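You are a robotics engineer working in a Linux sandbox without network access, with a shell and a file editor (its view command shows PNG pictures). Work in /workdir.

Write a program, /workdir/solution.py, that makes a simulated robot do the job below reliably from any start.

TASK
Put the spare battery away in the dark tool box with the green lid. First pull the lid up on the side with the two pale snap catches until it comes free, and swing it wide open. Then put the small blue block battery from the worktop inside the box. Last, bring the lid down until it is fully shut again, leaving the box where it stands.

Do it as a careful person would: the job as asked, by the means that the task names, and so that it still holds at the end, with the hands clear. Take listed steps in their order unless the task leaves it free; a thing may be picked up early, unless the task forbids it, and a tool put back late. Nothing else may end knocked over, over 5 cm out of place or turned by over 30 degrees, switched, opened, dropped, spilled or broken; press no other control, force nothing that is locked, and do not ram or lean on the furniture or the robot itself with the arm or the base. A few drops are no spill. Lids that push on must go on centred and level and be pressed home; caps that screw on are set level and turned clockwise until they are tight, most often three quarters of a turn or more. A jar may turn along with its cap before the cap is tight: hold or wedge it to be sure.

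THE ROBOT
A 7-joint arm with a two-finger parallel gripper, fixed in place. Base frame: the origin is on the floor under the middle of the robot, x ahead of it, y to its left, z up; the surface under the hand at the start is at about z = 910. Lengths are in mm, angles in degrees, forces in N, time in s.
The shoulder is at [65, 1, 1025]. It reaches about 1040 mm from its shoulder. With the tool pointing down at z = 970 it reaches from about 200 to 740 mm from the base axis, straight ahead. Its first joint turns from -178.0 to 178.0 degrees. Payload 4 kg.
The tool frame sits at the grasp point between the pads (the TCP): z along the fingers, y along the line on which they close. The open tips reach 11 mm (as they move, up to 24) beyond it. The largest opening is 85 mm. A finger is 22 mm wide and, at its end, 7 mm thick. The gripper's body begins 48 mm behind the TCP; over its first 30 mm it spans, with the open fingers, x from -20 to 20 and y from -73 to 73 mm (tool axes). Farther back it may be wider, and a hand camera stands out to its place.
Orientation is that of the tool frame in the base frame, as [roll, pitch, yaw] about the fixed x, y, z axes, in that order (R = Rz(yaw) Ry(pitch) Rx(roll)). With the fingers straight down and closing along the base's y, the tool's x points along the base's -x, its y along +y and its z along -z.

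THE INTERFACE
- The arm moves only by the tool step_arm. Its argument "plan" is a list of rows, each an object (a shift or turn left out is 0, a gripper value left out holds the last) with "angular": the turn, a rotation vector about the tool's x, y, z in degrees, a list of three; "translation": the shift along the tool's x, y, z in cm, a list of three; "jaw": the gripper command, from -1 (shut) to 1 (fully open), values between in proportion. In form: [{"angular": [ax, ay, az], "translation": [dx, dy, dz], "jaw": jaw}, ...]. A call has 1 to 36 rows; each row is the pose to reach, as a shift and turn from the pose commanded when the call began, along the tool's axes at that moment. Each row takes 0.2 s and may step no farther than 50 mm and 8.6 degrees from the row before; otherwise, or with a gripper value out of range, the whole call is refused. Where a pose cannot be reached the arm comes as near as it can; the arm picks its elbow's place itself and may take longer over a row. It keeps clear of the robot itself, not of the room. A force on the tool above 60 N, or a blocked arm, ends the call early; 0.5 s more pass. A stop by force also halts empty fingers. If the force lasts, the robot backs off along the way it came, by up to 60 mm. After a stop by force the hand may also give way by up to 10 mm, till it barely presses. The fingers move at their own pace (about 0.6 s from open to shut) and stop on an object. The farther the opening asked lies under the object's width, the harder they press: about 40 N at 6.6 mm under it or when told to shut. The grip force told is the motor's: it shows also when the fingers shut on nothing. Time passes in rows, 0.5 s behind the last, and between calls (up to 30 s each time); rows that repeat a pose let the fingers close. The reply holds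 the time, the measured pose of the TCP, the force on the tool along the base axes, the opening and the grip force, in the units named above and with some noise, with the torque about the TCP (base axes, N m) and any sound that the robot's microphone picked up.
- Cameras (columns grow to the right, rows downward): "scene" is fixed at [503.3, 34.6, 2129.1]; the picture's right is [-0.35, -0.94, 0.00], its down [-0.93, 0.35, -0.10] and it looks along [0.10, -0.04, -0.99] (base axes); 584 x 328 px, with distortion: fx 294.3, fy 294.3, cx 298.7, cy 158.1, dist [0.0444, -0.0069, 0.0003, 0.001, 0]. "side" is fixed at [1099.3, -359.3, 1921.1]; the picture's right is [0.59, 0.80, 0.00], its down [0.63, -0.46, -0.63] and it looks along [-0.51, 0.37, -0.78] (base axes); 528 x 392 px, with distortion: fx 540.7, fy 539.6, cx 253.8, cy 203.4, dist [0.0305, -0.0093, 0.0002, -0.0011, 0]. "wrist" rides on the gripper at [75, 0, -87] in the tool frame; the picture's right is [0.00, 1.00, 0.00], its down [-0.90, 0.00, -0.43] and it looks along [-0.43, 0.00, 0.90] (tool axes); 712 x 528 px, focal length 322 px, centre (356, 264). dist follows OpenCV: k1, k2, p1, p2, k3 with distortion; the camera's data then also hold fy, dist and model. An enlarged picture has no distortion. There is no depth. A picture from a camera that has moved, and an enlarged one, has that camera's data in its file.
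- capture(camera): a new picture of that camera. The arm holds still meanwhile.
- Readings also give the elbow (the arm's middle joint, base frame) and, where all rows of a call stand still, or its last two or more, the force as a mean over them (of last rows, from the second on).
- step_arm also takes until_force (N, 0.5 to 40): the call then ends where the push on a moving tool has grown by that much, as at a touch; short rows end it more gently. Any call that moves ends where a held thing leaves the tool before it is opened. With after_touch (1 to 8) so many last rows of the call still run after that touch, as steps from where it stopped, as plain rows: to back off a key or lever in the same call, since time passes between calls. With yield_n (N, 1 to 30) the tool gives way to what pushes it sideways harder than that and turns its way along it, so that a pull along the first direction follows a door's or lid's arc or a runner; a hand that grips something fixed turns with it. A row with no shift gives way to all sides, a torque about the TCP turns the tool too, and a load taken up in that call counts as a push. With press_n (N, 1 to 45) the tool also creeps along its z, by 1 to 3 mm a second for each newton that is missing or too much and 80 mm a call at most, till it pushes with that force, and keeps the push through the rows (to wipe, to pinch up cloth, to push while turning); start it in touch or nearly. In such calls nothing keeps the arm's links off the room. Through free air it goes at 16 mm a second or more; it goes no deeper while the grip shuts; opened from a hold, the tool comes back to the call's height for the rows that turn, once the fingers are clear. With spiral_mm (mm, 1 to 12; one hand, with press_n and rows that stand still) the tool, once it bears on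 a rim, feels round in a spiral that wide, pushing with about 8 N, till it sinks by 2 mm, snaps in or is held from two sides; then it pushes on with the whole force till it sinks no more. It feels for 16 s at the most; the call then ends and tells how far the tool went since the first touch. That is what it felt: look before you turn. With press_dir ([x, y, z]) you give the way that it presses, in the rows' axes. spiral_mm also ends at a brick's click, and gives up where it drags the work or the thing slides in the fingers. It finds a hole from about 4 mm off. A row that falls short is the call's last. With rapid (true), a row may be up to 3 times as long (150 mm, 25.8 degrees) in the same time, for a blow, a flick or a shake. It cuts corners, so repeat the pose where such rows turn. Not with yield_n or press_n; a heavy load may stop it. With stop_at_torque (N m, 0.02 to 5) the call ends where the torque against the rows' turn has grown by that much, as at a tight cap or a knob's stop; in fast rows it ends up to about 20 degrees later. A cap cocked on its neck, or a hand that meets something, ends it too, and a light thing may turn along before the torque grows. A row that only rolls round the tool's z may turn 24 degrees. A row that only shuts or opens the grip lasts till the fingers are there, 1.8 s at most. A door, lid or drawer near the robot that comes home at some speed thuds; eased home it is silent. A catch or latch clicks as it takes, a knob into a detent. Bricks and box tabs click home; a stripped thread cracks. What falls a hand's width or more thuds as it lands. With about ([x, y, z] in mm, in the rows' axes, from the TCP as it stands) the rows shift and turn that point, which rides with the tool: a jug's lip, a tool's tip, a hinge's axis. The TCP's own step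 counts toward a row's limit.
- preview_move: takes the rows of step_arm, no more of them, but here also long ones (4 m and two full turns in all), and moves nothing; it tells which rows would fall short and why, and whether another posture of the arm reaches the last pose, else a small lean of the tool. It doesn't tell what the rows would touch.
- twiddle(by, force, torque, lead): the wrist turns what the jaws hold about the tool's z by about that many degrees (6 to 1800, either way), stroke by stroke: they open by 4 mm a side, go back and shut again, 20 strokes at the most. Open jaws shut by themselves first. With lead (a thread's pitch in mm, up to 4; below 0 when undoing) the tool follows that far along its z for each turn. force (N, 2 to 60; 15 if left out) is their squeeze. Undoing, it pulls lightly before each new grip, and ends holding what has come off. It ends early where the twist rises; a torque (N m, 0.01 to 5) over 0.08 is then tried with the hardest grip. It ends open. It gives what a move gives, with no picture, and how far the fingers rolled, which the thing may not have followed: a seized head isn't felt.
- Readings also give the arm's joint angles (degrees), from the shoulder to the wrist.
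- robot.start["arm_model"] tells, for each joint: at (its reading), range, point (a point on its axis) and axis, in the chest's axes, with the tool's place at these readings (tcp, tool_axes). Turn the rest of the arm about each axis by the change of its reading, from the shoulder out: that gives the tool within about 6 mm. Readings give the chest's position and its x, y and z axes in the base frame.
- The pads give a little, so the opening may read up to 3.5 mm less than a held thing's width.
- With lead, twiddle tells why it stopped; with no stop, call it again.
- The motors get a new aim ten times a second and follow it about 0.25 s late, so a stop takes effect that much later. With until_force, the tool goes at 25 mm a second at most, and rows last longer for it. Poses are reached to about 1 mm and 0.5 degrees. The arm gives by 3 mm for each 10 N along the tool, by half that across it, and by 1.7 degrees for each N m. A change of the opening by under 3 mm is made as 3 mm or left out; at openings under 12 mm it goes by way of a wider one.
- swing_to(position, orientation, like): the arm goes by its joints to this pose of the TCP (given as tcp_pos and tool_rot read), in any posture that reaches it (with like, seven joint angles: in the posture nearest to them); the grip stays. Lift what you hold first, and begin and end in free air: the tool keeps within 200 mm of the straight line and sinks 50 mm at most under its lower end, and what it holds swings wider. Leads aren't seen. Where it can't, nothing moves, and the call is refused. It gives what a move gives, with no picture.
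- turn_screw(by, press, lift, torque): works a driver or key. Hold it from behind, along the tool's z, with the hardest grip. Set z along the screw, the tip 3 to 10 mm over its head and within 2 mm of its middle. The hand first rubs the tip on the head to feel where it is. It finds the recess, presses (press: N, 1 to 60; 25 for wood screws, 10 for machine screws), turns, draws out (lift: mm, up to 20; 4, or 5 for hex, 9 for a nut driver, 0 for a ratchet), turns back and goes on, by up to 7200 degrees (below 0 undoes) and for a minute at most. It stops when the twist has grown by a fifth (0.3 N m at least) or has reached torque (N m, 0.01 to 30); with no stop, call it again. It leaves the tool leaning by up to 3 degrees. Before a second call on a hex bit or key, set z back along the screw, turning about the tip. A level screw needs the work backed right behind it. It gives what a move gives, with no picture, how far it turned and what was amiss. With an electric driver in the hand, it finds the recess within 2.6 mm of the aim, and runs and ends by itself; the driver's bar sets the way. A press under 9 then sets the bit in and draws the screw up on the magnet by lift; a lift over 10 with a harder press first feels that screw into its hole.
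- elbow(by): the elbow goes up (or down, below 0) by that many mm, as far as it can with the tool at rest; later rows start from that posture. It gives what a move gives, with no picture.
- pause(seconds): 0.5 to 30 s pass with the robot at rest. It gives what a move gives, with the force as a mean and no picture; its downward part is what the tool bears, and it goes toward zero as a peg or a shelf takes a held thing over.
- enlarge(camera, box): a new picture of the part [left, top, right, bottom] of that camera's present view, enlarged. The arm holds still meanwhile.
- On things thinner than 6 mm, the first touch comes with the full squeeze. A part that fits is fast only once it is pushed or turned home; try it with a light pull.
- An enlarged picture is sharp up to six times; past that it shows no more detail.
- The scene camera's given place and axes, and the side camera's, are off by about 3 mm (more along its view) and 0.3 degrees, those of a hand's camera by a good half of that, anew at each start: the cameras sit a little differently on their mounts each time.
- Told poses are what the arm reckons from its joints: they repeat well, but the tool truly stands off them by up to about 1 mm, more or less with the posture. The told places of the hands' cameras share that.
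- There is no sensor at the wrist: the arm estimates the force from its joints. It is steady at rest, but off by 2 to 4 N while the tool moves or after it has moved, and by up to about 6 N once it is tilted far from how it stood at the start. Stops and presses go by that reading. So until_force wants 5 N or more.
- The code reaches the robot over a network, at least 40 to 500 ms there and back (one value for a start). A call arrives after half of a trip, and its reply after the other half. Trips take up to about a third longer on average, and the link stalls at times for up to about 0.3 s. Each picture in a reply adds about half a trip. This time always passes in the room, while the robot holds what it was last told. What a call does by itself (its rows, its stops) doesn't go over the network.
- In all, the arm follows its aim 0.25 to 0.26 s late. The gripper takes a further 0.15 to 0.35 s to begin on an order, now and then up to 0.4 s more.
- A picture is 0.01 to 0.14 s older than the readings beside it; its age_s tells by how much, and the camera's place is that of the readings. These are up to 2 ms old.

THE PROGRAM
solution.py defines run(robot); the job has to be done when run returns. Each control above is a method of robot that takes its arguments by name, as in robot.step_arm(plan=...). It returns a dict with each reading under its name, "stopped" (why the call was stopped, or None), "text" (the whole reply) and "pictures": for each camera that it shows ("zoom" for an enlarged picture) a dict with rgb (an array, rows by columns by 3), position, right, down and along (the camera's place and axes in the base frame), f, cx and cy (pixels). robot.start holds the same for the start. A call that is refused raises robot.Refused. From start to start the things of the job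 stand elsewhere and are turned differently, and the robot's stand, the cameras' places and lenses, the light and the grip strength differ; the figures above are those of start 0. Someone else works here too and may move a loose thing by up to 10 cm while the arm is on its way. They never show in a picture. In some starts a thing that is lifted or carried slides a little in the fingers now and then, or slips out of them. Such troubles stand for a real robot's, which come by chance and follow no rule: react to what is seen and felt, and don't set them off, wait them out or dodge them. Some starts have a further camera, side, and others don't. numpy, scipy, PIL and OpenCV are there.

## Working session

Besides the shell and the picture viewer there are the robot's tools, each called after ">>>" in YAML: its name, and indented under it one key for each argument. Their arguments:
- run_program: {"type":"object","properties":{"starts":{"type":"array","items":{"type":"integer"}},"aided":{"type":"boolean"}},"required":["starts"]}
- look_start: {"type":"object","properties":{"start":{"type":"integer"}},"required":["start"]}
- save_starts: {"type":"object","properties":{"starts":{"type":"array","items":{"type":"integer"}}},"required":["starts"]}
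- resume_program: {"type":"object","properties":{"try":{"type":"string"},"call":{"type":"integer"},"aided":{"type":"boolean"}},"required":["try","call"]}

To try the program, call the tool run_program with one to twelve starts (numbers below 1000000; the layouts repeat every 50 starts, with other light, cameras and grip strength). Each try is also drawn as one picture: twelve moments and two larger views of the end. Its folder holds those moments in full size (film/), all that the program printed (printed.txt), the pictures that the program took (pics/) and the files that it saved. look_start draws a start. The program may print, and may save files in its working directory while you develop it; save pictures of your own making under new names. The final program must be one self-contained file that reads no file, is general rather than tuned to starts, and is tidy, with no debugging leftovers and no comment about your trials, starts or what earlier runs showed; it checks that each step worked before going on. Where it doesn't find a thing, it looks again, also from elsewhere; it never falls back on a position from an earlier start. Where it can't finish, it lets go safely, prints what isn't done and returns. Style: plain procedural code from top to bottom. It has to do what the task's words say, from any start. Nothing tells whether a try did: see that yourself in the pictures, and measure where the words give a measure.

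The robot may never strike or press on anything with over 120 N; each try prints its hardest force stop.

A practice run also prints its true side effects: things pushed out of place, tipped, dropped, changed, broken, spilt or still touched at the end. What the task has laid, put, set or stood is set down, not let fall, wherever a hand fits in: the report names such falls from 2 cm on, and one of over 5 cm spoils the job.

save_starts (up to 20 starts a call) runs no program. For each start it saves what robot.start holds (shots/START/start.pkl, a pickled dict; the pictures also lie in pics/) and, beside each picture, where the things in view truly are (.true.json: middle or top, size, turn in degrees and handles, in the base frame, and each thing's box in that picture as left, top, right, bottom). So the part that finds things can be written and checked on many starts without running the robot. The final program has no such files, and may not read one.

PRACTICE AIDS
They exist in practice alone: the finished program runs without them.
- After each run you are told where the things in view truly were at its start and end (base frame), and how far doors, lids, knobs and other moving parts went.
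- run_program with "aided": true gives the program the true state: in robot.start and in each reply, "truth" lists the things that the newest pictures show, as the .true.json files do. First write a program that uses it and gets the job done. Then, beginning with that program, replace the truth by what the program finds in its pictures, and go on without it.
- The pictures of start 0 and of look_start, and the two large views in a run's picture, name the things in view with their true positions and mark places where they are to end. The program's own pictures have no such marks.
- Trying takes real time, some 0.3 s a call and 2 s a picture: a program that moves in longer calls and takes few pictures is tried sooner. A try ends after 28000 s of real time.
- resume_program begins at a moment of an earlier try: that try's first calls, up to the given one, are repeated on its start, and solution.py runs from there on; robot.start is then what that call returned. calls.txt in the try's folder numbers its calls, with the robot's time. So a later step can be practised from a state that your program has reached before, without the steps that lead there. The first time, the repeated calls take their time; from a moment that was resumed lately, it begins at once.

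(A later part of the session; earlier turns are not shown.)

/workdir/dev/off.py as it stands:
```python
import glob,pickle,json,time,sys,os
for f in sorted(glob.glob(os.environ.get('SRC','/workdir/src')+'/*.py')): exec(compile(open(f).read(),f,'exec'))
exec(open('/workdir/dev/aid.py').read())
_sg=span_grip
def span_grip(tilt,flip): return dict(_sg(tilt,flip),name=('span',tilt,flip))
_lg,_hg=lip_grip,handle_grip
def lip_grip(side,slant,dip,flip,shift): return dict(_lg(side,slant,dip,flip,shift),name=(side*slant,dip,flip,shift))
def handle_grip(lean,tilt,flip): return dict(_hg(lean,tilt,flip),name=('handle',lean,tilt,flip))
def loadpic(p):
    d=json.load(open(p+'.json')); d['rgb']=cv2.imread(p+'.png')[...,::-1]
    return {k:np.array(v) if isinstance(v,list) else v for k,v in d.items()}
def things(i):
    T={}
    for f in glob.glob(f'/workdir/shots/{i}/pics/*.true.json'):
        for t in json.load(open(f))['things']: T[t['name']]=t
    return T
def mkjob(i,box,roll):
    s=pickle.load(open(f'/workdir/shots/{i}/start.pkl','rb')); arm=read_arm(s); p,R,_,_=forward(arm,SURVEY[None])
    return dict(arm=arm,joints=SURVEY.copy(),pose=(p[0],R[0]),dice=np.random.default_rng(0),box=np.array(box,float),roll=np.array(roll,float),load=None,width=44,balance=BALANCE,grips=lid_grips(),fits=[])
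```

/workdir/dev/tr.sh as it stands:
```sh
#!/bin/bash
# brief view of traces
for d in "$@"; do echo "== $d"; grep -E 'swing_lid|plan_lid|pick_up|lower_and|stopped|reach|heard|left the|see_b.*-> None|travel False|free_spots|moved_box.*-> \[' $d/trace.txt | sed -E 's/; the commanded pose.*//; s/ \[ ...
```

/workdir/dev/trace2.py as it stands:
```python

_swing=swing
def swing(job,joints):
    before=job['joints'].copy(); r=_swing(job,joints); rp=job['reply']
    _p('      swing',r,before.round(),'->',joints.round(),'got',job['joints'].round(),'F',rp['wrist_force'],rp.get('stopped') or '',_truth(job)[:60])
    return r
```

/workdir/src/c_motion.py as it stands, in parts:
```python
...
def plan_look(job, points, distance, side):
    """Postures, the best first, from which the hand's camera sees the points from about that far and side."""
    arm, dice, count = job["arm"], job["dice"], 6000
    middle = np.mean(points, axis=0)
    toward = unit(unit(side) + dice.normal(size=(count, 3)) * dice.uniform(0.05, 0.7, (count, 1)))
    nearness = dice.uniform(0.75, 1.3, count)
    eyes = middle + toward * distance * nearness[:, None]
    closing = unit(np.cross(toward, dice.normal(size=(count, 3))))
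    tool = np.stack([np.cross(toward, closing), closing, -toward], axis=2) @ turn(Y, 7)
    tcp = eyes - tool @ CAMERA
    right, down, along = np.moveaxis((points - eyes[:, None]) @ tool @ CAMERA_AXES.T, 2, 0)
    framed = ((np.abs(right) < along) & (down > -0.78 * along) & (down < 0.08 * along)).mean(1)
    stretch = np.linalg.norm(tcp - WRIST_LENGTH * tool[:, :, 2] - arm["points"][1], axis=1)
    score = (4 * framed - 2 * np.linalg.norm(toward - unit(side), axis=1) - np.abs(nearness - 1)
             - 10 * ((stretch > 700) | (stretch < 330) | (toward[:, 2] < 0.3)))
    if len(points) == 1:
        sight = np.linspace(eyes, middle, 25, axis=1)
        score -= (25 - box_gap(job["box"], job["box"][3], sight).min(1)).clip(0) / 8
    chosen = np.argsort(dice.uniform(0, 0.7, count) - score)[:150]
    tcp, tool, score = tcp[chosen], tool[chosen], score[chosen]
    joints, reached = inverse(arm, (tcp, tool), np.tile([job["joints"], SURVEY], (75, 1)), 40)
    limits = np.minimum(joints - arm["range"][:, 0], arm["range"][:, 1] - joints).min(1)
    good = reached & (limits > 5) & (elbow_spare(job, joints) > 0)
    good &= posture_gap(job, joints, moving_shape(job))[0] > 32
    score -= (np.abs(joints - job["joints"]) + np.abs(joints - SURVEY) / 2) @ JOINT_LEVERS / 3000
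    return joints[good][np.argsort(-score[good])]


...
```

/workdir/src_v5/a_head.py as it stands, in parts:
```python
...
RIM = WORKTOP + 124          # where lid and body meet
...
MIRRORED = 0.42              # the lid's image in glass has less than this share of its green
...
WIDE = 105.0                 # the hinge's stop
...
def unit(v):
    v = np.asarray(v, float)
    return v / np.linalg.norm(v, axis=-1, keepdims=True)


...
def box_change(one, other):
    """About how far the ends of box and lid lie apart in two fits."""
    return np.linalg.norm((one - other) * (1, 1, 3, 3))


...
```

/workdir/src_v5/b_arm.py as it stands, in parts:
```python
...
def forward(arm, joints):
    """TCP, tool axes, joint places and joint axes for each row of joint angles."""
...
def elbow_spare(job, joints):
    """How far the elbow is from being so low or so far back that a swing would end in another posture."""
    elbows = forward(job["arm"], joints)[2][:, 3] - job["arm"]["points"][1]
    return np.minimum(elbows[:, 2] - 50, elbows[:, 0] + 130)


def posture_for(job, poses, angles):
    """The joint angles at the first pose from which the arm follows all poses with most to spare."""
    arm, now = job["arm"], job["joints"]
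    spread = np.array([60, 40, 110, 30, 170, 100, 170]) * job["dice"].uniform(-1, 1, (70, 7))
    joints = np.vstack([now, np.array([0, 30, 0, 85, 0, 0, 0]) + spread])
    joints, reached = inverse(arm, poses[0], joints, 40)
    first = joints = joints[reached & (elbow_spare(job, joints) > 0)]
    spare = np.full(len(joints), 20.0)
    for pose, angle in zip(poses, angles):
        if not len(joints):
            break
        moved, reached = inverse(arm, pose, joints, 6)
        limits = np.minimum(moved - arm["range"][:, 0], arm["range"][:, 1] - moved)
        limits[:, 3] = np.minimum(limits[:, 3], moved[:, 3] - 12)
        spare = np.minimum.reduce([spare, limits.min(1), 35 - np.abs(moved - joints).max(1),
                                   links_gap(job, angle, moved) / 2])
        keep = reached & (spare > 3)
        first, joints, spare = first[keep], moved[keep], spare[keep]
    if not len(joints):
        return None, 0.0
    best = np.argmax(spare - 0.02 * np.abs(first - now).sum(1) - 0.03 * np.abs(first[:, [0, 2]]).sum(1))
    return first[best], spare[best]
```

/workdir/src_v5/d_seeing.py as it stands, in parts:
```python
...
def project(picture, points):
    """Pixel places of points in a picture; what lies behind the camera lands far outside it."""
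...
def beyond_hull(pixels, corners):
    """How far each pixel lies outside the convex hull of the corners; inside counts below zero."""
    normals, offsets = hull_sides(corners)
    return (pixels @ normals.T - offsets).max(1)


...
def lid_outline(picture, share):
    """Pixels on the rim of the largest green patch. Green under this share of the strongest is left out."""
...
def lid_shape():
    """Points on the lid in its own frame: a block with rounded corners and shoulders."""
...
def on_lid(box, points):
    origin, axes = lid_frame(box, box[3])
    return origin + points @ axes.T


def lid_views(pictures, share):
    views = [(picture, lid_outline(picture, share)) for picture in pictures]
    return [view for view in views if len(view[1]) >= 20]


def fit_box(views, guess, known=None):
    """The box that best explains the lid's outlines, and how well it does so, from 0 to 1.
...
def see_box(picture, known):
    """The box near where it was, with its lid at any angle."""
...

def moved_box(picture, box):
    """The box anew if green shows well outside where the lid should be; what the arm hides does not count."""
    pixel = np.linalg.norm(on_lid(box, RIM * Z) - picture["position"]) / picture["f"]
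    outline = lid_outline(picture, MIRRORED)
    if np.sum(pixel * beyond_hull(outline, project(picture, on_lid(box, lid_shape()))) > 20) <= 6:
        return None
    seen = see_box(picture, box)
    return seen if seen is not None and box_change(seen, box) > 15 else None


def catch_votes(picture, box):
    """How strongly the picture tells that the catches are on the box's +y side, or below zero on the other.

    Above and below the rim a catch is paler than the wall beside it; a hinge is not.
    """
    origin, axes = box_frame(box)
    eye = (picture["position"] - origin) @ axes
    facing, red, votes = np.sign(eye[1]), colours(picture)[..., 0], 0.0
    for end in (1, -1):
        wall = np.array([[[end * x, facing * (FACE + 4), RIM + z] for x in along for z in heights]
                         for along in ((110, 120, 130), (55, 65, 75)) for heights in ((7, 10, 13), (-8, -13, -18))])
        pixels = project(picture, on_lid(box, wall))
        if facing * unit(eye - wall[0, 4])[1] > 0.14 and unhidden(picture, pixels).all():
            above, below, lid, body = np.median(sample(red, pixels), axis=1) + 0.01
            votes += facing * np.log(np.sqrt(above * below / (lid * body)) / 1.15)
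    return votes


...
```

```bash
cd /workdir; W=150 bash dev/tr.sh runs/060_*; for d in runs/060_*; do echo $d; cat $d/printed.txt; grep -c elbow $d/calls.txt; done
```

```text
== runs/060_start110
 plan (25, 0, 1, -6) 69) 
 swing_lid -> True box [ 493.8 -164.9 95.2 69. ] 
 plan (-64, 0, -1, 14) 103) 
 swing_lid -> True box [ 492.8 -163.7 95.1 103. ] 
pick_up -> True box [ 492.3 -164.3 95.2 105. ] 
 . t 226.7 [492.9, -169, 942.8] w 26 F [0, 0.8, 1.6] touch r15
lower_and_release -> True box [ 492.3 -164.3 95.2 105. ] 
 plan (-72, -15, -1, -35) 69) 
 swing_lid -> True box [ 491.5 -164.4 95.2 69. ] 
 plan (15, 0, 1, -6) -0.7) 
 . t 339.8 [363, -168.5, 1040] w 8.1 F [2.6, -2.4, 9.1] heard: click
 swing_lid -> True box [ 492.1 -163.9 95.2 0. ] 
== runs/060_start115
 plan (-72, 42, 1, -35) 103) 
 swing_lid -> True box [ 860.8 -147.9 178.9 103. ] 
pick_up -> True box [ 860.7 -151.3 178.9 104.9] 
 . t 217.3 [808, -150.1, 946.3] w 26 F [-0.6, -0.7, 1.3] touch r15
lower_and_release -> True box [ 860.7 -151.3 178.9 104.9] 
 plan (-72, 42, 1, -35) -0.7) 
 . t 299.1 [826.4, -274.7, 1046.3] w 26.9 F [0.9, -0.1, 2.9] heard: click
 swing_lid -> True box [ 860.7 -152.1 178.9 0. ] 
== runs/060_start124
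 plan (-40, 0, -1, -6) 103) 
 swing_lid -> True box [ 602.8 -216.1 165.6 103. ] 
pick_up -> True box [ 603.9 -219.8 165.1 105. ] 
 . t 151.3 [607.1, -220.6, 946.2] w 25.9 F [0.1, 1.9, 3.2] touch r14
lower_and_release -> True box [ 603.9 -219.8 165.1 105. ] 
 plan (-40, 0, 1, -6) -0.7) 
 . t 205.1 [566.5, -343.3, 1040.2] w 7.9 F [4.3, 5.9, 1.1] heard: click
 swing_lid -> True box [ 603.7 -220.6 165.1 0. ] 
== runs/060_start138
 plan (-72, 42, 1, -35) 103) 
 swing_lid -> True box [ 593.8 -204.7 186.4 103. ] 
 . t 160.2 [570.2, 87.1, 1009.5] w 0 F [-0.6, 0.1, 1.1] stopped in row 11: SLIP
pick_up -> False box [ 593.7 -202.2 186.6 104.7] 
pick_up -> True box [ 593.7 -202.2 186.6 104.7] 
 . t 213.7 [481.9, -240.4, 950.8] w 16.8 F [-0.8, 0.2, 0.5] touch r11
lower_and_release -> True box [ 593.7 -202.2 186.6 104.7] 
 plan (-72, 42, 1, -35) -0.7) 
 . t 273.4 [574.7, -330.5, 1048.3] w 27.3 F [-1.4, -2.6, -1.1] touch r5
 swing_lid -> True box [ 593.8 -203. 186.6 0. ] 
== runs/060_start140
 plan ('span', 4, 1) 69) 
 swing_lid -> True box [ 510.9 -132.6 258.2 69. ] 
 plan (60, 0, 1, 14) 103) 
 swing_lid -> True box [ 508.1 -130.7 258. 103. ] 
 . t 233.6 [312.4, 203.6, 1198.9] w 22.8 F [1.6, 2, 0.1] out of reach, approached as far as the arm can: row 1
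 . t 240.6 [311.8, 203.7, 1198.2] w 22.8 F [-0.1, 2.4, -0.4] out of reach, approached as far as the arm can: row 1
 . t 247.5 [311.6, 203.5, 1198.8] w 22.8 F [-0.7, 2.3, -0.9] out of reach, approached as far as the arm can: row 1
 . t 254.4 [311.8, 203.7, 1198.9] w 22.8 F [0, 1.4, -0.6] out of reach, approached as far as the arm can: row 1
 . t 261.3 [312.3, 203.5, 1198.7] w 22.8 F [-0.7, 1.8, -0.4] out of reach, approached as far as the arm can: row 1
 . t 268.2 [311.7, 203.4, 1199] w 22.8 F [0.3, 1.2, -0.3] out of reach, approached as far as the arm can: row 1
 travel False 26 calls [ 311.9 203.7 1198.8] [-87. -81. -50. 72. -11. 108. -77.]
pick_up -> True box [ 506.9 -130.7 258.1 104.9] 
 . t 355.2 [495.6, -123.8, 942.9] w 26 F [0.1, -0.6, -0.2] touch r15
lower_and_release -> True box [ 506.9 -130.7 258.1 104.9] 
 plan (60, 0, 1, 14) 69) 
 swing_lid -> True box [ 507.6 -130.9 258.1 69. ] 
 plan ('span', 4, 1) -0.7) 
 . t 502.3 [620.5, -154.4, 1056.7] w 70 F [0.9, -0.3, 17.9] heard: click
 swing_lid -> True box [ 506.5 -130.4 258.2 0. ] 
== runs/060_start190
 plan ('span', 4, 1) 69) 
 swing_lid -> True box [ 511.7 -134.2 258.1 69. ] 
 see_box  -> None 
 see_box  -> None 
 see_box  -> None 
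 travel False 21 calls [ 279.5 -100.3 1348.1] [-36. -17. 6. 69. -16. 107. 19.]
 see_box  -> None 
 see_box  -> None 
 see_box  -> None 
 see_box  -> None 
 see_box  -> None 
 see_box  -> None 
 see_box  -> None 
 see_box  -> None 
== runs/060_start240
 plan ('span', 4, 1) 69) 
 swing_lid -> True box [ 511. -132.3 258.1 69. ] 
 plan (60, 0, 1, 14) 103) 
 swing_lid -> True box [ 510.8 -131.2 258.1 103. ] 
 see_box  -> None 
 see_box  -> None 
pick_up -> True box [ 511.2 -131.6 258.3 105. ] 
 . t 281.2 [512.3, -126.9, 942.1] w 25.9 F [-1.1, 0.6, -0.6] touch r15
lower_and_release -> True box [ 511.2 -131.6 258.3 105. ] 
 plan (60, 0, 1, -6) 69) 
 swing_lid -> True box [ 512. -131.8 258.3 69. ] 
 plan ('handle', -40, 0, -1) -0.7) 
 . t 472.4 [508.9, -147.5, 1114.8] w 22.1 F [-5.1, 0.5, 2.4] heard: click
 swing_lid -> True box [ 511.7 -131.8 258.4 0. ] 
runs/060_start110
Done: the battery is in the tool box and the lid is shut.
3
runs/060_start115
Done: the battery is in the tool box and the lid is shut.
0
runs/060_start124
Done: the battery is in the tool box and the lid is shut.
0
runs/060_start138
The battery slipped out of the fingers.
Done: the battery is in the tool box and the lid is shut.
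2
runs/060_start140
Done: the battery is in the tool box and the lid is shut.
23
runs/060_start190
Not done: the lid could not be opened.
2
runs/060_start240
The lip could not be used, so the lid was moved by its carrying handle.
Done: the battery is in the tool box and the lid is shut.
3
```

```bash
cd /workdir && cut -c1-210 runs/060_start190/trace.txt | sed -n '28,85p'
```

```text
      swing True [ -7.  -2. -31.  69.  31. 103.  33.] -> [ 8. -8. -9. 71. 26. 98. 98.] got [  5.  -8. -11.  71.  25.  98.  99.] F [-0.9, -1.3, -1.0]  
      swing True [  5.  -8. -11.  71.  25.  98.  99.] -> [ 14. -14.   4.  73.  20.  93. 164.] got [ 15. -15.   5.  73.  20.  93. 163.] F [-0.4, -0.2, 0.4]  
 travel True 3 calls [ 377.5  -58.2 1337.6] [ 14. -14.   4.  73.  20.  93. 164.]
 picture 4 wrist
 see_box (<pic> [ 513.3 -134.    78.2    0. ]) -> [ 516.5 -136.3   78.1    0. ] [0.2s] 
 catch_votes (<pic> [ 514.1 -134.6   78.2    0. ]) -> -0.1 [0.0s] 
      swing True [ 15. -15.   5.  73.  20.  93. 163.] -> [ 26. -18.  15.  78.  22.  89. 162.] got [ 26. -18.  16.  78.  22.  89. 162.] F [-1.3, -0.3, 0.8]  
 travel True 1 calls [ 380.1  -77.2 1322.9] [ 26. -18.  15.  78.  22.  89. 162.]
 picture 5 wrist
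 see_box (<pic> [ 514.1 -134.6   78.2    0. ]) -> [ 516.5 -135.8   78.1    0. ] [0.2s] 
 catch_votes (<pic> [ 514.6 -134.8   78.1    0. ]) -> -0.3 [0.0s] 
find_catches  -> True [1.1s] box [ 514.6 -134.8  258.1    0. ] 
 picture 6 scene
      swing True [ 26. -18.  16.  78.  22.  89. 162.] -> [ 27.   4.   9.  75.   8.  88. 140.] got [ 29.   4.  11.  75.   8.  88. 140.] F [-0.7, 0.5, 0.1]  
      swing True [ 29.   4.  11.  75.   8.  88. 140.] -> [ 27.  25.   3.  72.  -6.  87. 118.] got [ 28.  26.   4.  72.  -7.  87. 119.] F [-0.7, -0.6, 1.1]  
 travel True 2 calls [ 474.2  228.4 1058.4] [ 27.  25.   3.  72.  -6.  87. 118.]
 picture 7 wrist
 see_battery ( <pic>) -> {foot=[421.3 267.4 910. ] yaw=177.5 size=[45.5 26.  17. ]} [0.1s] 
find_battery  -> ({foot=[421.3 267.4 910. ] yaw=177.5 size=[45.5 26.  17. ]} <pic>) [0.3s] box [ 514.6 -134.8  258.1    0. ] 
box_spots () -> <arr> [0.8s] 
plan_picking ( {foot=[421.3 267.4 910. ] yaw=177.5 size=[45.5 26.  17. ]} <pic> <arr>) -> (57.7 {width=26.0 height=17.0 open=44.0 bearing=177.5 pitch=15} [ 26.6  33.1  -4.8  68.7  -5.6  90.9 147.2] (32.5 [ 499.
  plan_swing ( 0.0 103.0) -> (-22.5 ('handle', -55, 0, 1) [104.3 -56.   97.9  61.2   0.8  97.2  83.1]) [6.5s] 
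  plan_swing ( 0.0 69.0) -> (-9.6 ('span', 4, 1) [-14.5  49.1   4.6  26.6  -3.3 108.3   4.9]) [5.5s] 
  plan_swing ( 69.0 103.0) -> (14.7 (60, 0, 1, 14) [ 38.7  51.2  91.6  49.    6.8 106.3 -45.6]) [3.0s] 
 plan_lid ( 103.0) -> (('span', 4, 1) [-14.5  49.1   4.6  26.6  -3.3 108.3   4.9] 69.0) [15.0s] 
      swing True [ 28.  25.   4.  72.  -7.  87. 119.] -> [19. 26.  3. 60. -6. 90. 91.] got [19. 26.  3. 60. -6. 90. 90.] F [-0.7, -1.2, -0.5]  
      swing True [19. 26.  3. 60. -6. 90. 90.] -> [11. 27.  3. 48. -5. 93. 62.] got [11. 27.  2. 48. -4. 93. 62.] F [0.3, -0.9, -1.5]  
      swing True [11. 27.  2. 48. -4. 93. 62.] -> [ 3. 33.  5. 42. -5. 93. 46.] got [ 3. 34.  5. 42. -5. 93. 46.] F [-0.7, 0.4, -0.6]  
      swing True [ 3. 34.  5. 42. -5. 93. 46.] -> [-4. 39.  7. 36. -5. 92. 29.] got [-4. 40.  7. 36. -4. 92. 29.] F [-1.0, -0.2, 0.1]  
      swing True [-4. 40.  7. 36. -4. 92. 29.] -> [-14.  49.   5.  27.  -3. 108.   5.] got [-15.  49.   5.  26.  -4. 109.   5.] F [-1.5, 0.5, 1.0]  
  travel True 5 calls [ 639.5 -161.  1069. ] [-14.  49.   5.  27.  -3. 108.   5.]
  picture 8 scene
  moved_box (<pic> [ 514.6 -134.8  258.1    0. ]) -> None [0.0s] 
     . t 106.4 [626.5, -159.2, 1048.9] w 70.0 F [2.1, -1.5, 2.7]  
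     . t 108.4 [624.1, -158.5, 1065.5] w 70.0 F [3.4, -0.8, -2.0]  
     . t 113.1 [491.7, -130.4, 1240.0] w 70.0 F [1.0, -0.5, 0.8]  
     . t 115.5 [473.5, -126.6, 1246.8] w 70.0 F [0.2, -1.7, 3.3]  
  hand_angle ( ('span', 4, 1)) -> 69.0 [0.0s] 
 swing_lid  -> True [1.5s] box [ 511.7 -134.2  258.1   69. ] 
  picture 9 scene
   see_box (<pic> [ 511.7 -134.2  258.1   69. ]) -> None [0.1s] 
  moved_box (<pic> [ 511.7 -134.2  258.1   69. ]) -> None [0.1s] 
      swing True [-14. -25.   7. 117. -15.  24.  20.] -> [-21. -20.   3. 103. -18.  31.  18.] got [-20. -20.   4. 103. -17.  31.  17.] F [-0.2, -0.9, -0.2]  
      swing True [-20. -20.   4. 103. -17.  31.  17.] -> [-28. -14.  -1.  89. -21.  38.  15.] got [-27. -14.  -0.  89. -21.  37.  15.] F [-1.2, -1.3, 0.6]  
      swing True [-27. -14.  -0.  89. -21.  37.  15.] -> [-37. -13.  -1.  81. -12.  60. -18.] got [-30. -14.   4.  81.  -9.  59. -20.] F [-1.7, -0.9, -1.7]  
      swing True [-30. -14.   4.  81.  -9.  59. -20.] -> [-46. -13.  -1.  73.  -3.  82. -50.] got [-30. -13.   9.  74.   3.  82. -55.] F [-0.4, -1.0, 0.4]  
      swing True [-30. -13.   9.  74.   3.  82. -55.] -> [-61. -10.  -9.  80.  -6.  84. -44.] got [-60. -10.  -8.  80.  -6.  84. -44.] F [-2.7, 0.5, 0.5]  
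      swing True [-60. -10.  -8.  80.  -6.  84. -44.] -> [-75.  -8. -17.  88. -10.  87. -37.] got [-77.  -8. -18.  88. -10.  87. -37.] F [-0.4, -1.4, 1.5]  
      swing True [-77.  -8. -18.  88. -10.  87. -37.] -> [-90.  -5. -25.  95. -13.  90. -30.] got [-89.  -7. -20.  93. -14.  91. -27.] F [-21.5, -3.4, 42.2]  
      swing True [-89.  -7. -20.  93. -14.  91. -27.] -> [-105.   -3.  -32.  102.  -16.   92.  -24.] got [-90.  -3. -18. 102. -16.  92. -24.] F [-5.2, -2.1, 3.0]  
      swing True [-90.  -3. -18. 102. -16.  92. -24.] -> [-105.  -16.  -39.   83.  -15.   97.  -21.] got [-100.  -15.  -37.   83.  -13.   97.  -24.] F [-1.3, -0.5, -0.6]  
      swing True [-100.  -15.  -37.   83.  -13.   97.  -24.] -> [-106.  -30.  -45.   64.  -14.  103.  -19.] got [-103.  -29.  -46.   65.  -12.  102.  -20.] F [-2.1, -0.5, 0.5]  
      swing True [-103.  -29.  -46.   65.  -12.  102.  -20.] -> [-106.  -44.  -52.   45.  -12.  108.  -16.] got [-105.  -43.  -54.   45.  -10.  107.  -17.] F [-2.6, -0.9, 1.2]  
      swing True [-105.  -43.  -54.   45.  -10.  107.  -17.] -> [-107.  -57.  -58.   27.  -11.  113.  -14.] got [-107.  -57.  -59.   26.  -10.  113.  -14.] F [-2.9, -2.2, 1.1]  
      swing True [-107.  -57.  -59.   26.  -10.  113.  -14.] -> [-107.  -63.  -68.   43.   -5.  111.  -27.] got [-107.  -62.  -71.   43.   -3.  111.  -29.] F [-2.9, -1.4, 1.0]  
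      swing True [-107.  -62.  -71.   43.   -3.  111.  -29.] -> [-107.  -69.  -78.   60.    2.  109.  -41.] got [-107.  -70.  -76.   60.    1.  109.  -40.] F [-2.4, -0.7, 1.3]  
  travel True 15 calls [ 427.9  131.3 1186.8] [-107.  -69.  -78.   60.    2.  109.  -41.]
  picture 10 wrist
```

View /workdir/runs/060_start190/film.png

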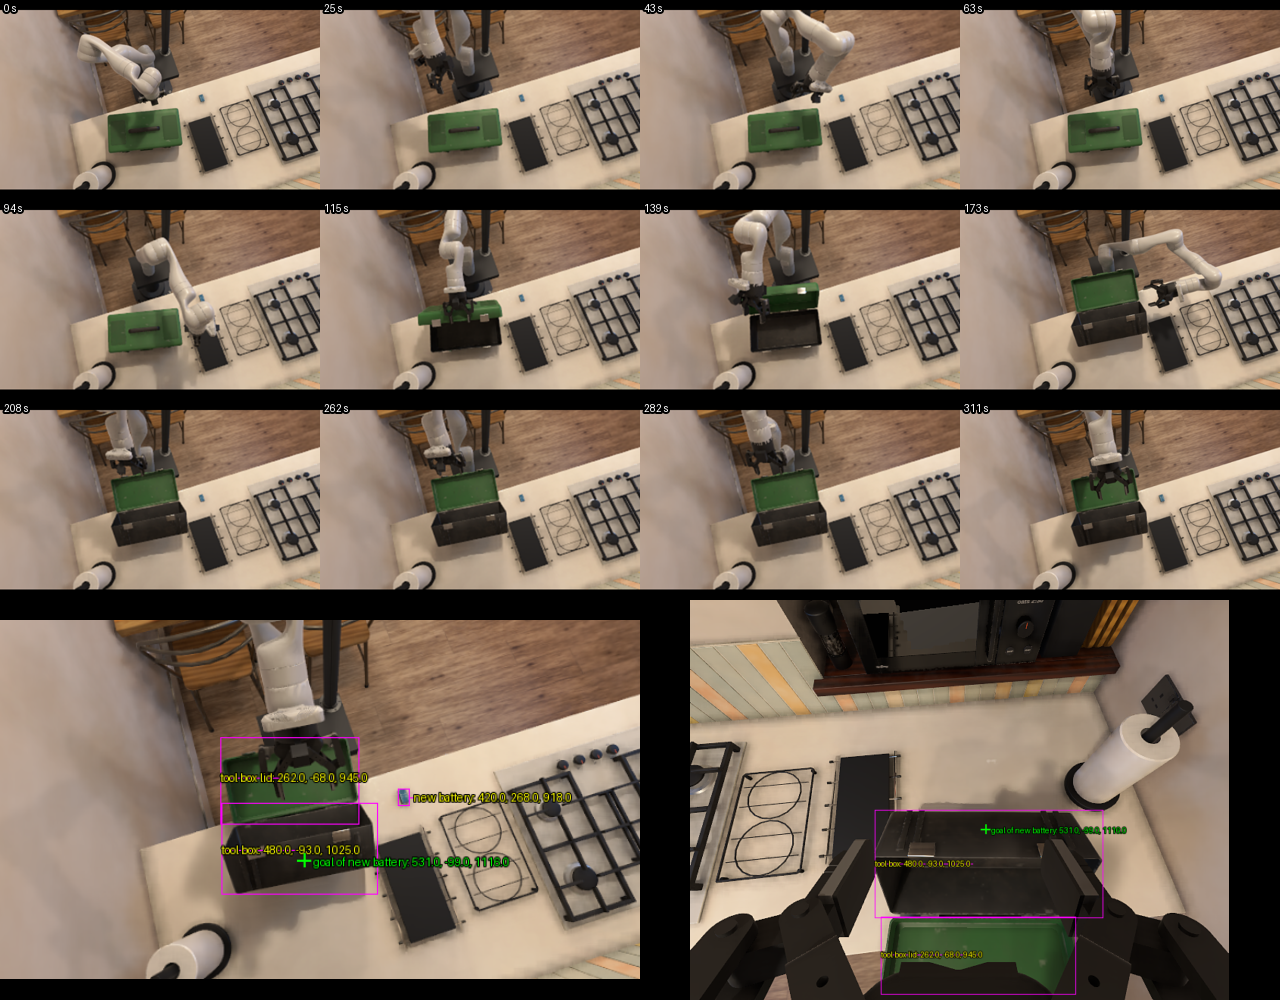

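```bash
cd /workdir && cat > dev/p9.py <<'E'
exec(open('/workdir/dev/off.py').read())
np.set_printoptions(precision=2,suppress=True,linewidth=200)
L=pickle.load(open('/workdir/runs/060_start190/out.pkl','rb')); e=L[9]; pic=e['pic']; box=e['box']
im=cv2.resize(np.asarray(pic['rgb'])[...,::-1],None,fx=3,fy=3,interpolation=cv2.INTER_CUBIC)
for ang,c in ((69,(0,0,255)),(105,(255,0,0))):
    b=np.append(box[:3],ang); h=cv2.convexHull((project(pic,on_lid(b,lid_shape()))*3+1).astype(np.int32)); cv2.polylines(im,[h],True,c,1)
for p in lid_outline(pic,MIRRORED): cv2.circle(im,tuple((p*3+1).astype(int)),2,(0,255,255),-1)
cv2.imwrite('/workdir/dev/p9.png',im[100:800,300:1300])
for share in (0,MIRRORED):
    v=lid_views([pic],share)
    for a in (0,35,69,105): print(share,a,fit_box(v,[*box[:3],a],box if a else None))
E
python3 dev/p9.py; grep -n "" runs/060_start190/calls.txt | sed -n '48,66p' | tr '\n' ' '
```

```text
0 0 (array([462.92, -39.52, 336.51,   0.  ]), np.float64(0.291487222488729))
0 35 (array([ 512.02, -135.1 ,  258.21,  104.66]), np.float64(0.5312934291616156))
0 69 (array([ 512.02, -135.1 ,  258.21,  104.66]), np.float64(0.5312934299814966))
0 105 (array([ 512.02, -135.1 ,  258.21,  104.66]), np.float64(0.5312934288572162))
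0.42 0 (array([482.97, -11.22, 349.55,   0.  ]), np.float64(0.302166917095434))
0.42 35 (array([ 511.65, -134.18,  258.16,  207.31]), np.float64(0.24054750665297506))
0.42 69 (array([ 511.54, -134.54,  258.23,  104.4 ]), np.float64(0.2931886839043929))
0.42 105 (array([ 511.54, -134.54,  258.23,  104.4 ]), np.float64(0.29318868418214067))
48:48 113.1 s step_arm 49:49 115.5 s step_arm 50:50 117.0 s step_arm 51:51 119.1 s step_arm 52:52 120.4 s pause 53:53 120.6 s capture 54:54 132.0 s swing_to 55:55 133.6 s swing_to 56:56 139.1 s step_arm 57:57 145.7 s step_arm 58:58 148.1 s swing_to 59:59 149.8 s swing_to 60:60 151.2 s swing_to 61:61 152.7 s swing_to 62:62 154.4 s swing_to 63:63 156.2 s swing_to 64:64 158.8 s swing_to 65:65 160.8 s elbow 66:66 166.2 s step_arm 
```

View /workdir/dev/p9.png

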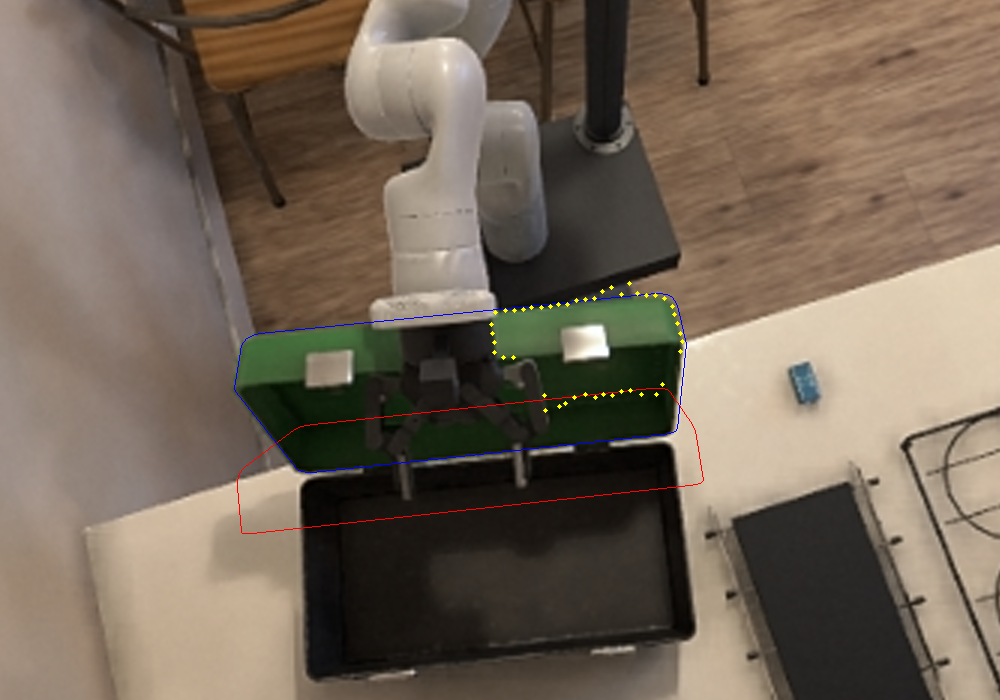

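```bash
cd /workdir && python3 - <<'E'
p='src/d_seeing.py'; s=open(p).read()
old=s[s.index('def moved_box(picture, box):'):s.index('def catch_votes(')]
new='''def moved_box(picture, box):
    """The box anew if green shows well outside where the lid should be; what the arm hides does not count.

    Where too little shows for a fit, the lid may just have swung: it is given the angle that covers all the green.
    """
    pixel = np.linalg.norm(on_lid(box, RIM * Z) - picture["position"]) / picture["f"]
    outline = lid_outline(picture, MIRRORED)

    def outside(guess):
        return pixel * beyond_hull(outline, project(picture, on_lid(guess, lid_shape())))

    if np.sum(outside(box) > 20) <= 6:
        return None
    seen = see_box(picture, box)
    if seen is None:
        swung = min((np.append(box[:3], angle) for angle in np.linspace(0, WIDE, 22)),
                    key=lambda guess: (outside(guess) - 8).clip(0).sum())
        seen = swung if np.sum(outside(swung) > 20) <= 3 else box
    return seen if box_change(seen, box) > 15 else None


'''
open(p,'w').write(s.replace(old,new))
p='src/b_arm.py'; s=open(p).read()
s=s.replace('''def posture_for(job, poses, angles):''','''def elbow_swivel(job, joints):
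    """By how many degrees the elbow is swung from its highest place round the line from shoulder to wrist."""
    places = forward(job["arm"], joints)[2] - job["arm"]["points"][1]
    elbows, out = places[:, 3], unit(places[:, 5])
    side = unit(np.cross(Z, out))
    return np.abs(np.degrees(np.arctan2((elbows * side).sum(1), (elbows * np.cross(out, side)).sum(1))))


def posture_for(job, poses, angles):''')
open(p,'w').write(s)
p='src/c_motion.py'; s=open(p).read()
s=s.replace('''good = reached & (limits > 5) & (elbow_spare(job, joints) > 0)''','''good = reached & (limits > 5) & (elbow_spare(job, joints) > 0) & (elbow_swivel(job, joints) < 55)''')
open(p,'w').write(s)
E
cat > dev/mb.py <<'E'
exec(open('/workdir/dev/off.py').read())
np.set_printoptions(precision=1,suppress=True,linewidth=200)
n=0
for f in sorted(glob.glob('/workdir/runs/0[3-6]*/out.pkl'))[int(sys.argv[1])::2]:
    try: L=pickle.load(open(f,'rb'))
    except Exception: continue
    if not isinstance(L,list): continue
    for k,e in enumerate(L):
        if not isinstance(e,dict) or e.get('camera')!='scene' or e['box'] is None: continue
        n+=1; r=moved_box(e['pic'],e['box'])
        if r is not None:
            nxt=next((x['box'] for x in L[k+2:] if x['camera']=='scene'),None)
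            print(f[14:-8],k,e['box'],'->',r,'fit' if see_box(e['pic'],e['box']) is not None else 'SWUNG','next',nxt)
print(n)
E
(python3 dev/mb.py 0 > /tmp/a0 & python3 dev/mb.py 1 > /tmp/a1; wait); sort /tmp/a0 /tmp/a1
```

```text
044_start95 10 [ 615.2 -228.2  199.2   70.6] -> [ 623.3 -218.4  199.5    4.2] fit next [ 625.6 -222.2  200.     0. ]
060_start190 9 [ 511.7 -134.2  258.1   69. ] -> [ 511.7 -134.2  258.1  105. ] SWUNG next [ 511.7 -134.2  258.1   69. ]
166
182
```

```bash
cd /workdir && (python3 dev/lk.py 0 > /tmp/lk0 & python3 dev/lk.py 1 > /tmp/lk1; wait); sort -n /tmp/lk0 /tmp/lk1 | grep -E 'NONE|f[0-7]|[2-6] f'; cat src/*.py dev/trace.py dev/trace2.py > solution.py
```

```text
 3 1 f7 s  0 | 1 f8 s  1 | 1 f8 s  1 | 1 f8 s  4 | 1 f8 s 44 | 1 f8 s 17
40 1 f8 s 13 | 1 f8 s  0 | 1 f3 s 35 | 1 f7 s 32 |   NONE    |   NONE   
```

>>> run_program:
  starts: [190,290,340,390,204,232,210,214]

```text
start 190: the program ran to its end; ended at 368 s after 176 calls; force stops 0; side effects: none; picture: runs/061_start190/film.png
truly, at the start (base frame, mm): tool box lid middle [514.0, -135.0, 1077.0], turned to -0.0 degrees (shut 0.0, open 105.0); new battery middle [420.0, 268.0, 918.0], turned -2.0 degrees; tool box middle [513.0, -135.0, 971.0], turned 78.0 degrees; roasting trivet middle [695.0, 200.0, 922.0], turned -90.0 degrees
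truly, at the end (base frame, mm): tool box lid middle [512.0, -135.0, 1077.0], turned to -0.0 degrees (shut 0.0, open 105.0); new battery middle [511.0, -134.0, 922.0], turned 78.0 degrees; tool box middle [511.0, -134.0, 971.0], turned 78.0 degrees
truly, parts that move: tool box lid turns from 0 (shut) to 105 (open) degrees: -0 at the start, -0 to 105 on the way, -0 at the end; utensil drawer slides from 0 (shut) to 430 (open) mm: 0 at the start, 0 to 0 on the way, 0 at the end
The lip could not be used, so the lid was moved by its carrying handle.
Done: the battery is in the tool box and the lid is shut.

start 290: the program ran to its end; ended at 427 s after 195 calls; force stops 0; side effects: none; picture: runs/061_start290/film.png
truly, at the start (base frame, mm): tool box lid middle [514.0, -135.0, 1077.0], turned to -0.0 degrees (shut 0.0, open 105.0); new battery middle [420.0, 268.0, 918.0], turned -2.0 degrees; tool box middle [513.0, -135.0, 971.0], turned 78.0 degrees; roasting trivet middle [695.0, 200.0, 922.0], turned -90.0 degrees
truly, at the end (base frame, mm): tool box lid middle [506.0, -132.0, 1077.0], turned to -0.0 degrees (shut 0.0, open 105.0); new battery middle [491.0, -129.0, 922.0], turned -71.0 degrees; tool box middle [505.0, -132.0, 971.0], turned 79.0 degrees
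truly, parts that move: tool box lid turns from 0 (shut) to 105 (open) degrees: -0 at the start, -0 to 105 on the way, -0 at the end; microwave door turns from 0 (shut) to 95 (open) degrees: 0 at the start, 0 to 0 on the way, 0 at the end; front side wall socket switch turns from 0 (shut) to 16 (open) degrees: 16 at the start, 16 to 16 on the way, 16 at the end; utensil drawer slides from 0 (shut) to 430 (open) mm: 0 at the start, 0 to 0 on the way, 0 at the end
Done: the battery is in the tool box and the lid is shut.

start 340: the program ran to its end; ended at 395 s after 189 calls; force stops 0; side effects: none; picture: runs/061_start340/film.png
truly, at the start (base frame, mm): tool box lid middle [514.0, -135.0, 1077.0], turned to -0.0 degrees (shut 0.0, open 105.0); new battery middle [420.0, 268.0, 918.0], turned -2.0 degrees; tool box middle [513.0, -135.0, 971.0], turned 78.0 degrees; roasting trivet middle [695.0, 200.0, 922.0], turned -90.0 degrees
truly, at the end (base frame, mm): tool box lid middle [512.0, -135.0, 1077.0], turned to -0.0 degrees (shut 0.0, open 105.0); new battery middle [512.0, -133.0, 922.0], turned 78.0 degrees; tool box middle [511.0, -135.0, 971.0], turned 78.0 degrees
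truly, parts that move: tool box lid turns from 0 (shut) to 105 (open) degrees: -0 at the start, -0 to 105 on the way, -0 at the end; microwave door turns from 0 (shut) to 95 (open) degrees: 0 at the start, 0 to 0 on the way, 0 at the end; utensil drawer slides from 0 (shut) to 430 (open) mm: 0 at the start, 0 to 0 on the way, 0 at the end
The lip could not be used, so the lid was moved by its carrying handle.
Done: the battery is in the tool box and the lid is shut.

start 390: the program ran to its end; ended at 325 s after 163 calls; force stops 0; side effects: none; picture: runs/061_start390/film.png
truly, at the start (base frame, mm): tool box lid middle [514.0, -135.0, 1077.0], turned to -0.0 degrees (shut 0.0, open 105.0); new battery middle [420.0, 268.0, 918.0], turned -2.0 degrees; tool box middle [513.0, -135.0, 971.0], turned 78.0 degrees; roasting trivet middle [695.0, 200.0, 922.0], turned -90.0 degrees
truly, at the end (base frame, mm): tool box lid middle [510.0, -134.0, 1077.0], turned to -0.0 degrees (shut 0.0, open 105.0); new battery middle [509.0, -132.0, 922.0], turned 78.0 degrees; tool box middle [509.0, -134.0, 971.0], turned 78.0 degrees
truly, parts that move: tool box lid turns from 0 (shut) to 105 (open) degrees: -0 at the start, -0 to 105 on the way, -0 at the end
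The lip could not be used, so the lid was moved by its carrying handle.
Done: the battery is in the tool box and the lid is shut.

start 204: the program ran to its end; ended at 317 s after 160 calls; force stops 0; side effects: none; picture: runs/061_start204/film.png
truly, at the start (base frame, mm): tool box lid middle [499.0, -240.0, 1077.0], turned to -0.0 degrees (shut 0.0, open 105.0); new battery middle [431.0, 21.0, 918.0], turned 143.0 degrees; tool box middle [500.0, -240.0, 971.0], turned -100.0 degrees
truly, at the end (base frame, mm): tool box lid middle [504.0, -241.0, 1077.0], turned to -0.0 degrees (shut 0.0, open 105.0); new battery middle [521.0, -243.0, 922.0], turned 111.0 degrees; tool box middle [505.0, -242.0, 971.0], turned -99.0 degrees
truly, parts that move: tool box lid turns from 0 (shut) to 105 (open) degrees: -0 at the start, -0 to 105 on the way, -0 at the end; cutlery drawer slides from 0 (shut) to 430 (open) mm: 0 at the start, 0 to 0 on the way, 0 at the end; utensil drawer slides from 0 (shut) to 430 (open) mm: 0 at the start, 0 to 0 on the way, 0 at the end; front side wall socket switch turns from 0 (shut) to 16 (open) degrees: 16 at the start, 16 to 16 on the way, 16 at the end; back side wall socket switch turns from 0 (shut) to 16 (open) degrees: 16 at the start, 16 to 16 on the way, 16 at the end; microwave time dial turns from 0 (shut) to 300 (open) degrees: 0 at the start, 0 to 0 on the way, 0 at the end; microwave stop button slides from 0 (shut) to 2 (open) mm: -0 at the start, -0 to -0 on the way, -0 at the end; microwave start button slides from 0 (shut) to 2 (open) mm: -0 at the start, -0 to -0 on the way, -0 at the end
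Done: the battery is in the tool box and the lid is shut.

start 232: the program ran to its end; ended at 384 s after 188 calls; force stops 0; side effects: none; picture: runs/061_start232/film.png
truly, at the start (base frame, mm): tool box lid middle [573.0, -78.0, 1077.0], turned to -0.0 degrees (shut 0.0, open 105.0); new battery middle [436.0, 258.0, 918.0], turned -61.0 degrees; tool box middle [574.0, -78.0, 971.0], turned -78.0 degrees
truly, at the end (base frame, mm): tool box lid middle [568.0, -80.0, 1077.0], turned to -0.0 degrees (shut 0.0, open 105.0); new battery middle [581.0, -80.0, 922.0], turned -107.0 degrees; tool box middle [569.0, -80.0, 971.0], turned -76.0 degrees
truly, parts that move: tool box lid turns from 0 (shut) to 105 (open) degrees: -0 at the start, -0 to 105 on the way, -0 at the end; cutlery drawer slides from 0 (shut) to 430 (open) mm: 0 at the start, 0 to 0 on the way, 0 at the end; microwave door turns from 0 (shut) to 95 (open) degrees: 0 at the start, 0 to 0 on the way, 0 at the end; microwave time dial turns from 0 (shut) to 300 (open) degrees: 0 at the start, 0 to 0 on the way, 0 at the end; utensil drawer slides from 0 (shut) to 430 (open) mm: 0 at the start, 0 to 0 on the way, 0 at the end; microwave stop button slides from 0 (shut) to 2 (open) mm: -0 at the start, -0 to -0 on the way, -0 at the end; plate drawer slides from 0 (shut) to 430 (open) mm: 0 at the start, 0 to 0 on the way, 0 at the end; tea towel drawer slides from 0 (shut) to 430 (open) mm: 0 at the start, 0 to 0 on the way, 0 at the end
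An attempt to move the lid did not work.
Done: the battery is in the tool box and the lid is shut.

start 210: the program ran to its end; ended at 353 s after 172 calls; force stops 0; side effects: none; picture: runs/061_start210/film.png
truly, at the start (base frame, mm): tool box lid middle [490.0, -167.0, 1077.0], turned to -0.0 degrees (shut 0.0, open 105.0); new battery middle [413.0, 267.0, 918.0], turned 6.0 degrees; tool box middle [491.0, -167.0, 971.0], turned -85.0 degrees; utensil drawer middle [615.0, -296.0, 800.0], slid to 0.0 (shut 0.0, open 430.0); roasting trivet middle [745.0, 200.0, 922.0], turned -90.0 degrees
truly, at the end (base frame, mm): tool box lid middle [494.0, -167.0, 1077.0], turned to -0.0 degrees (shut 0.0, open 105.0); new battery middle [493.0, -163.0, 922.0], turned -86.0 degrees; tool box middle [495.0, -167.0, 971.0], turned -85.0 degrees
truly, parts that move: tool box lid turns from 0 (shut) to 105 (open) degrees: -0 at the start, -0 to 105 on the way, -0 at the end; utensil drawer slides from 0 (shut) to 430 (open) mm: 0 at the start, 0 to 0 on the way, 0 at the end; cutlery drawer slides from 0 (shut) to 430 (open) mm: 0 at the start, 0 to 0 on the way, 0 at the end; microwave door turns from 0 (shut) to 95 (open) degrees: 0 at the start, 0 to 0 on the way, 0 at the end; plate drawer slides from 0 (shut) to 430 (open) mm: 0 at the start, 0 to 0 on the way, 0 at the end; tea towel drawer slides from 0 (shut) to 430 (open) mm: 0 at the start, 0 to 0 on the way, 0 at the end
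Done: the battery is in the tool box and the lid is shut.

start 214: the program ran to its end; ended at 226 s after 122 calls; force stops 0; side effects: none; picture: runs/061_start214/film.png
truly, at the start (base frame, mm): tool box lid middle [548.0, -118.0, 1077.0], turned to -0.0 degrees (shut 0.0, open 105.0); new battery middle [402.0, 248.0, 918.0], turned -158.0 degrees; tool box middle [548.0, -117.0, 971.0], turned 8.0 degrees; roasting trivet middle [695.0, 200.0, 922.0], turned -90.0 degrees
truly, at the end (base frame, mm): tool box lid middle [549.0, -118.0, 1077.0], turned to -0.0 degrees (shut 0.0, open 105.0); new battery middle [551.0, -116.0, 922.0], turned -171.0 degrees; tool box middle [549.0, -117.0, 971.0], turned 8.0 degrees
truly, parts that move: tool box lid turns from 0 (shut) to 105 (open) degrees: -0 at the start, -0 to 105 on the way, -0 at the end; cutlery drawer slides from 0 (shut) to 430 (open) mm: 0 at the start, 0 to 0 on the way, 0 at the end; utensil drawer slides from 0 (shut) to 430 (open) mm: 0 at the start, 0 to 0 on the way, 0 at the end; plate drawer slides from 0 (shut) to 430 (open) mm: 0 at the start, 0 to 0 on the way, 0 at the end; tea towel drawer slides from 0 (shut) to 430 (open) mm: 0 at the start, 0 to 0 on the way, 0 at the end
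Done: the battery is in the tool box and the lid is shut.
```

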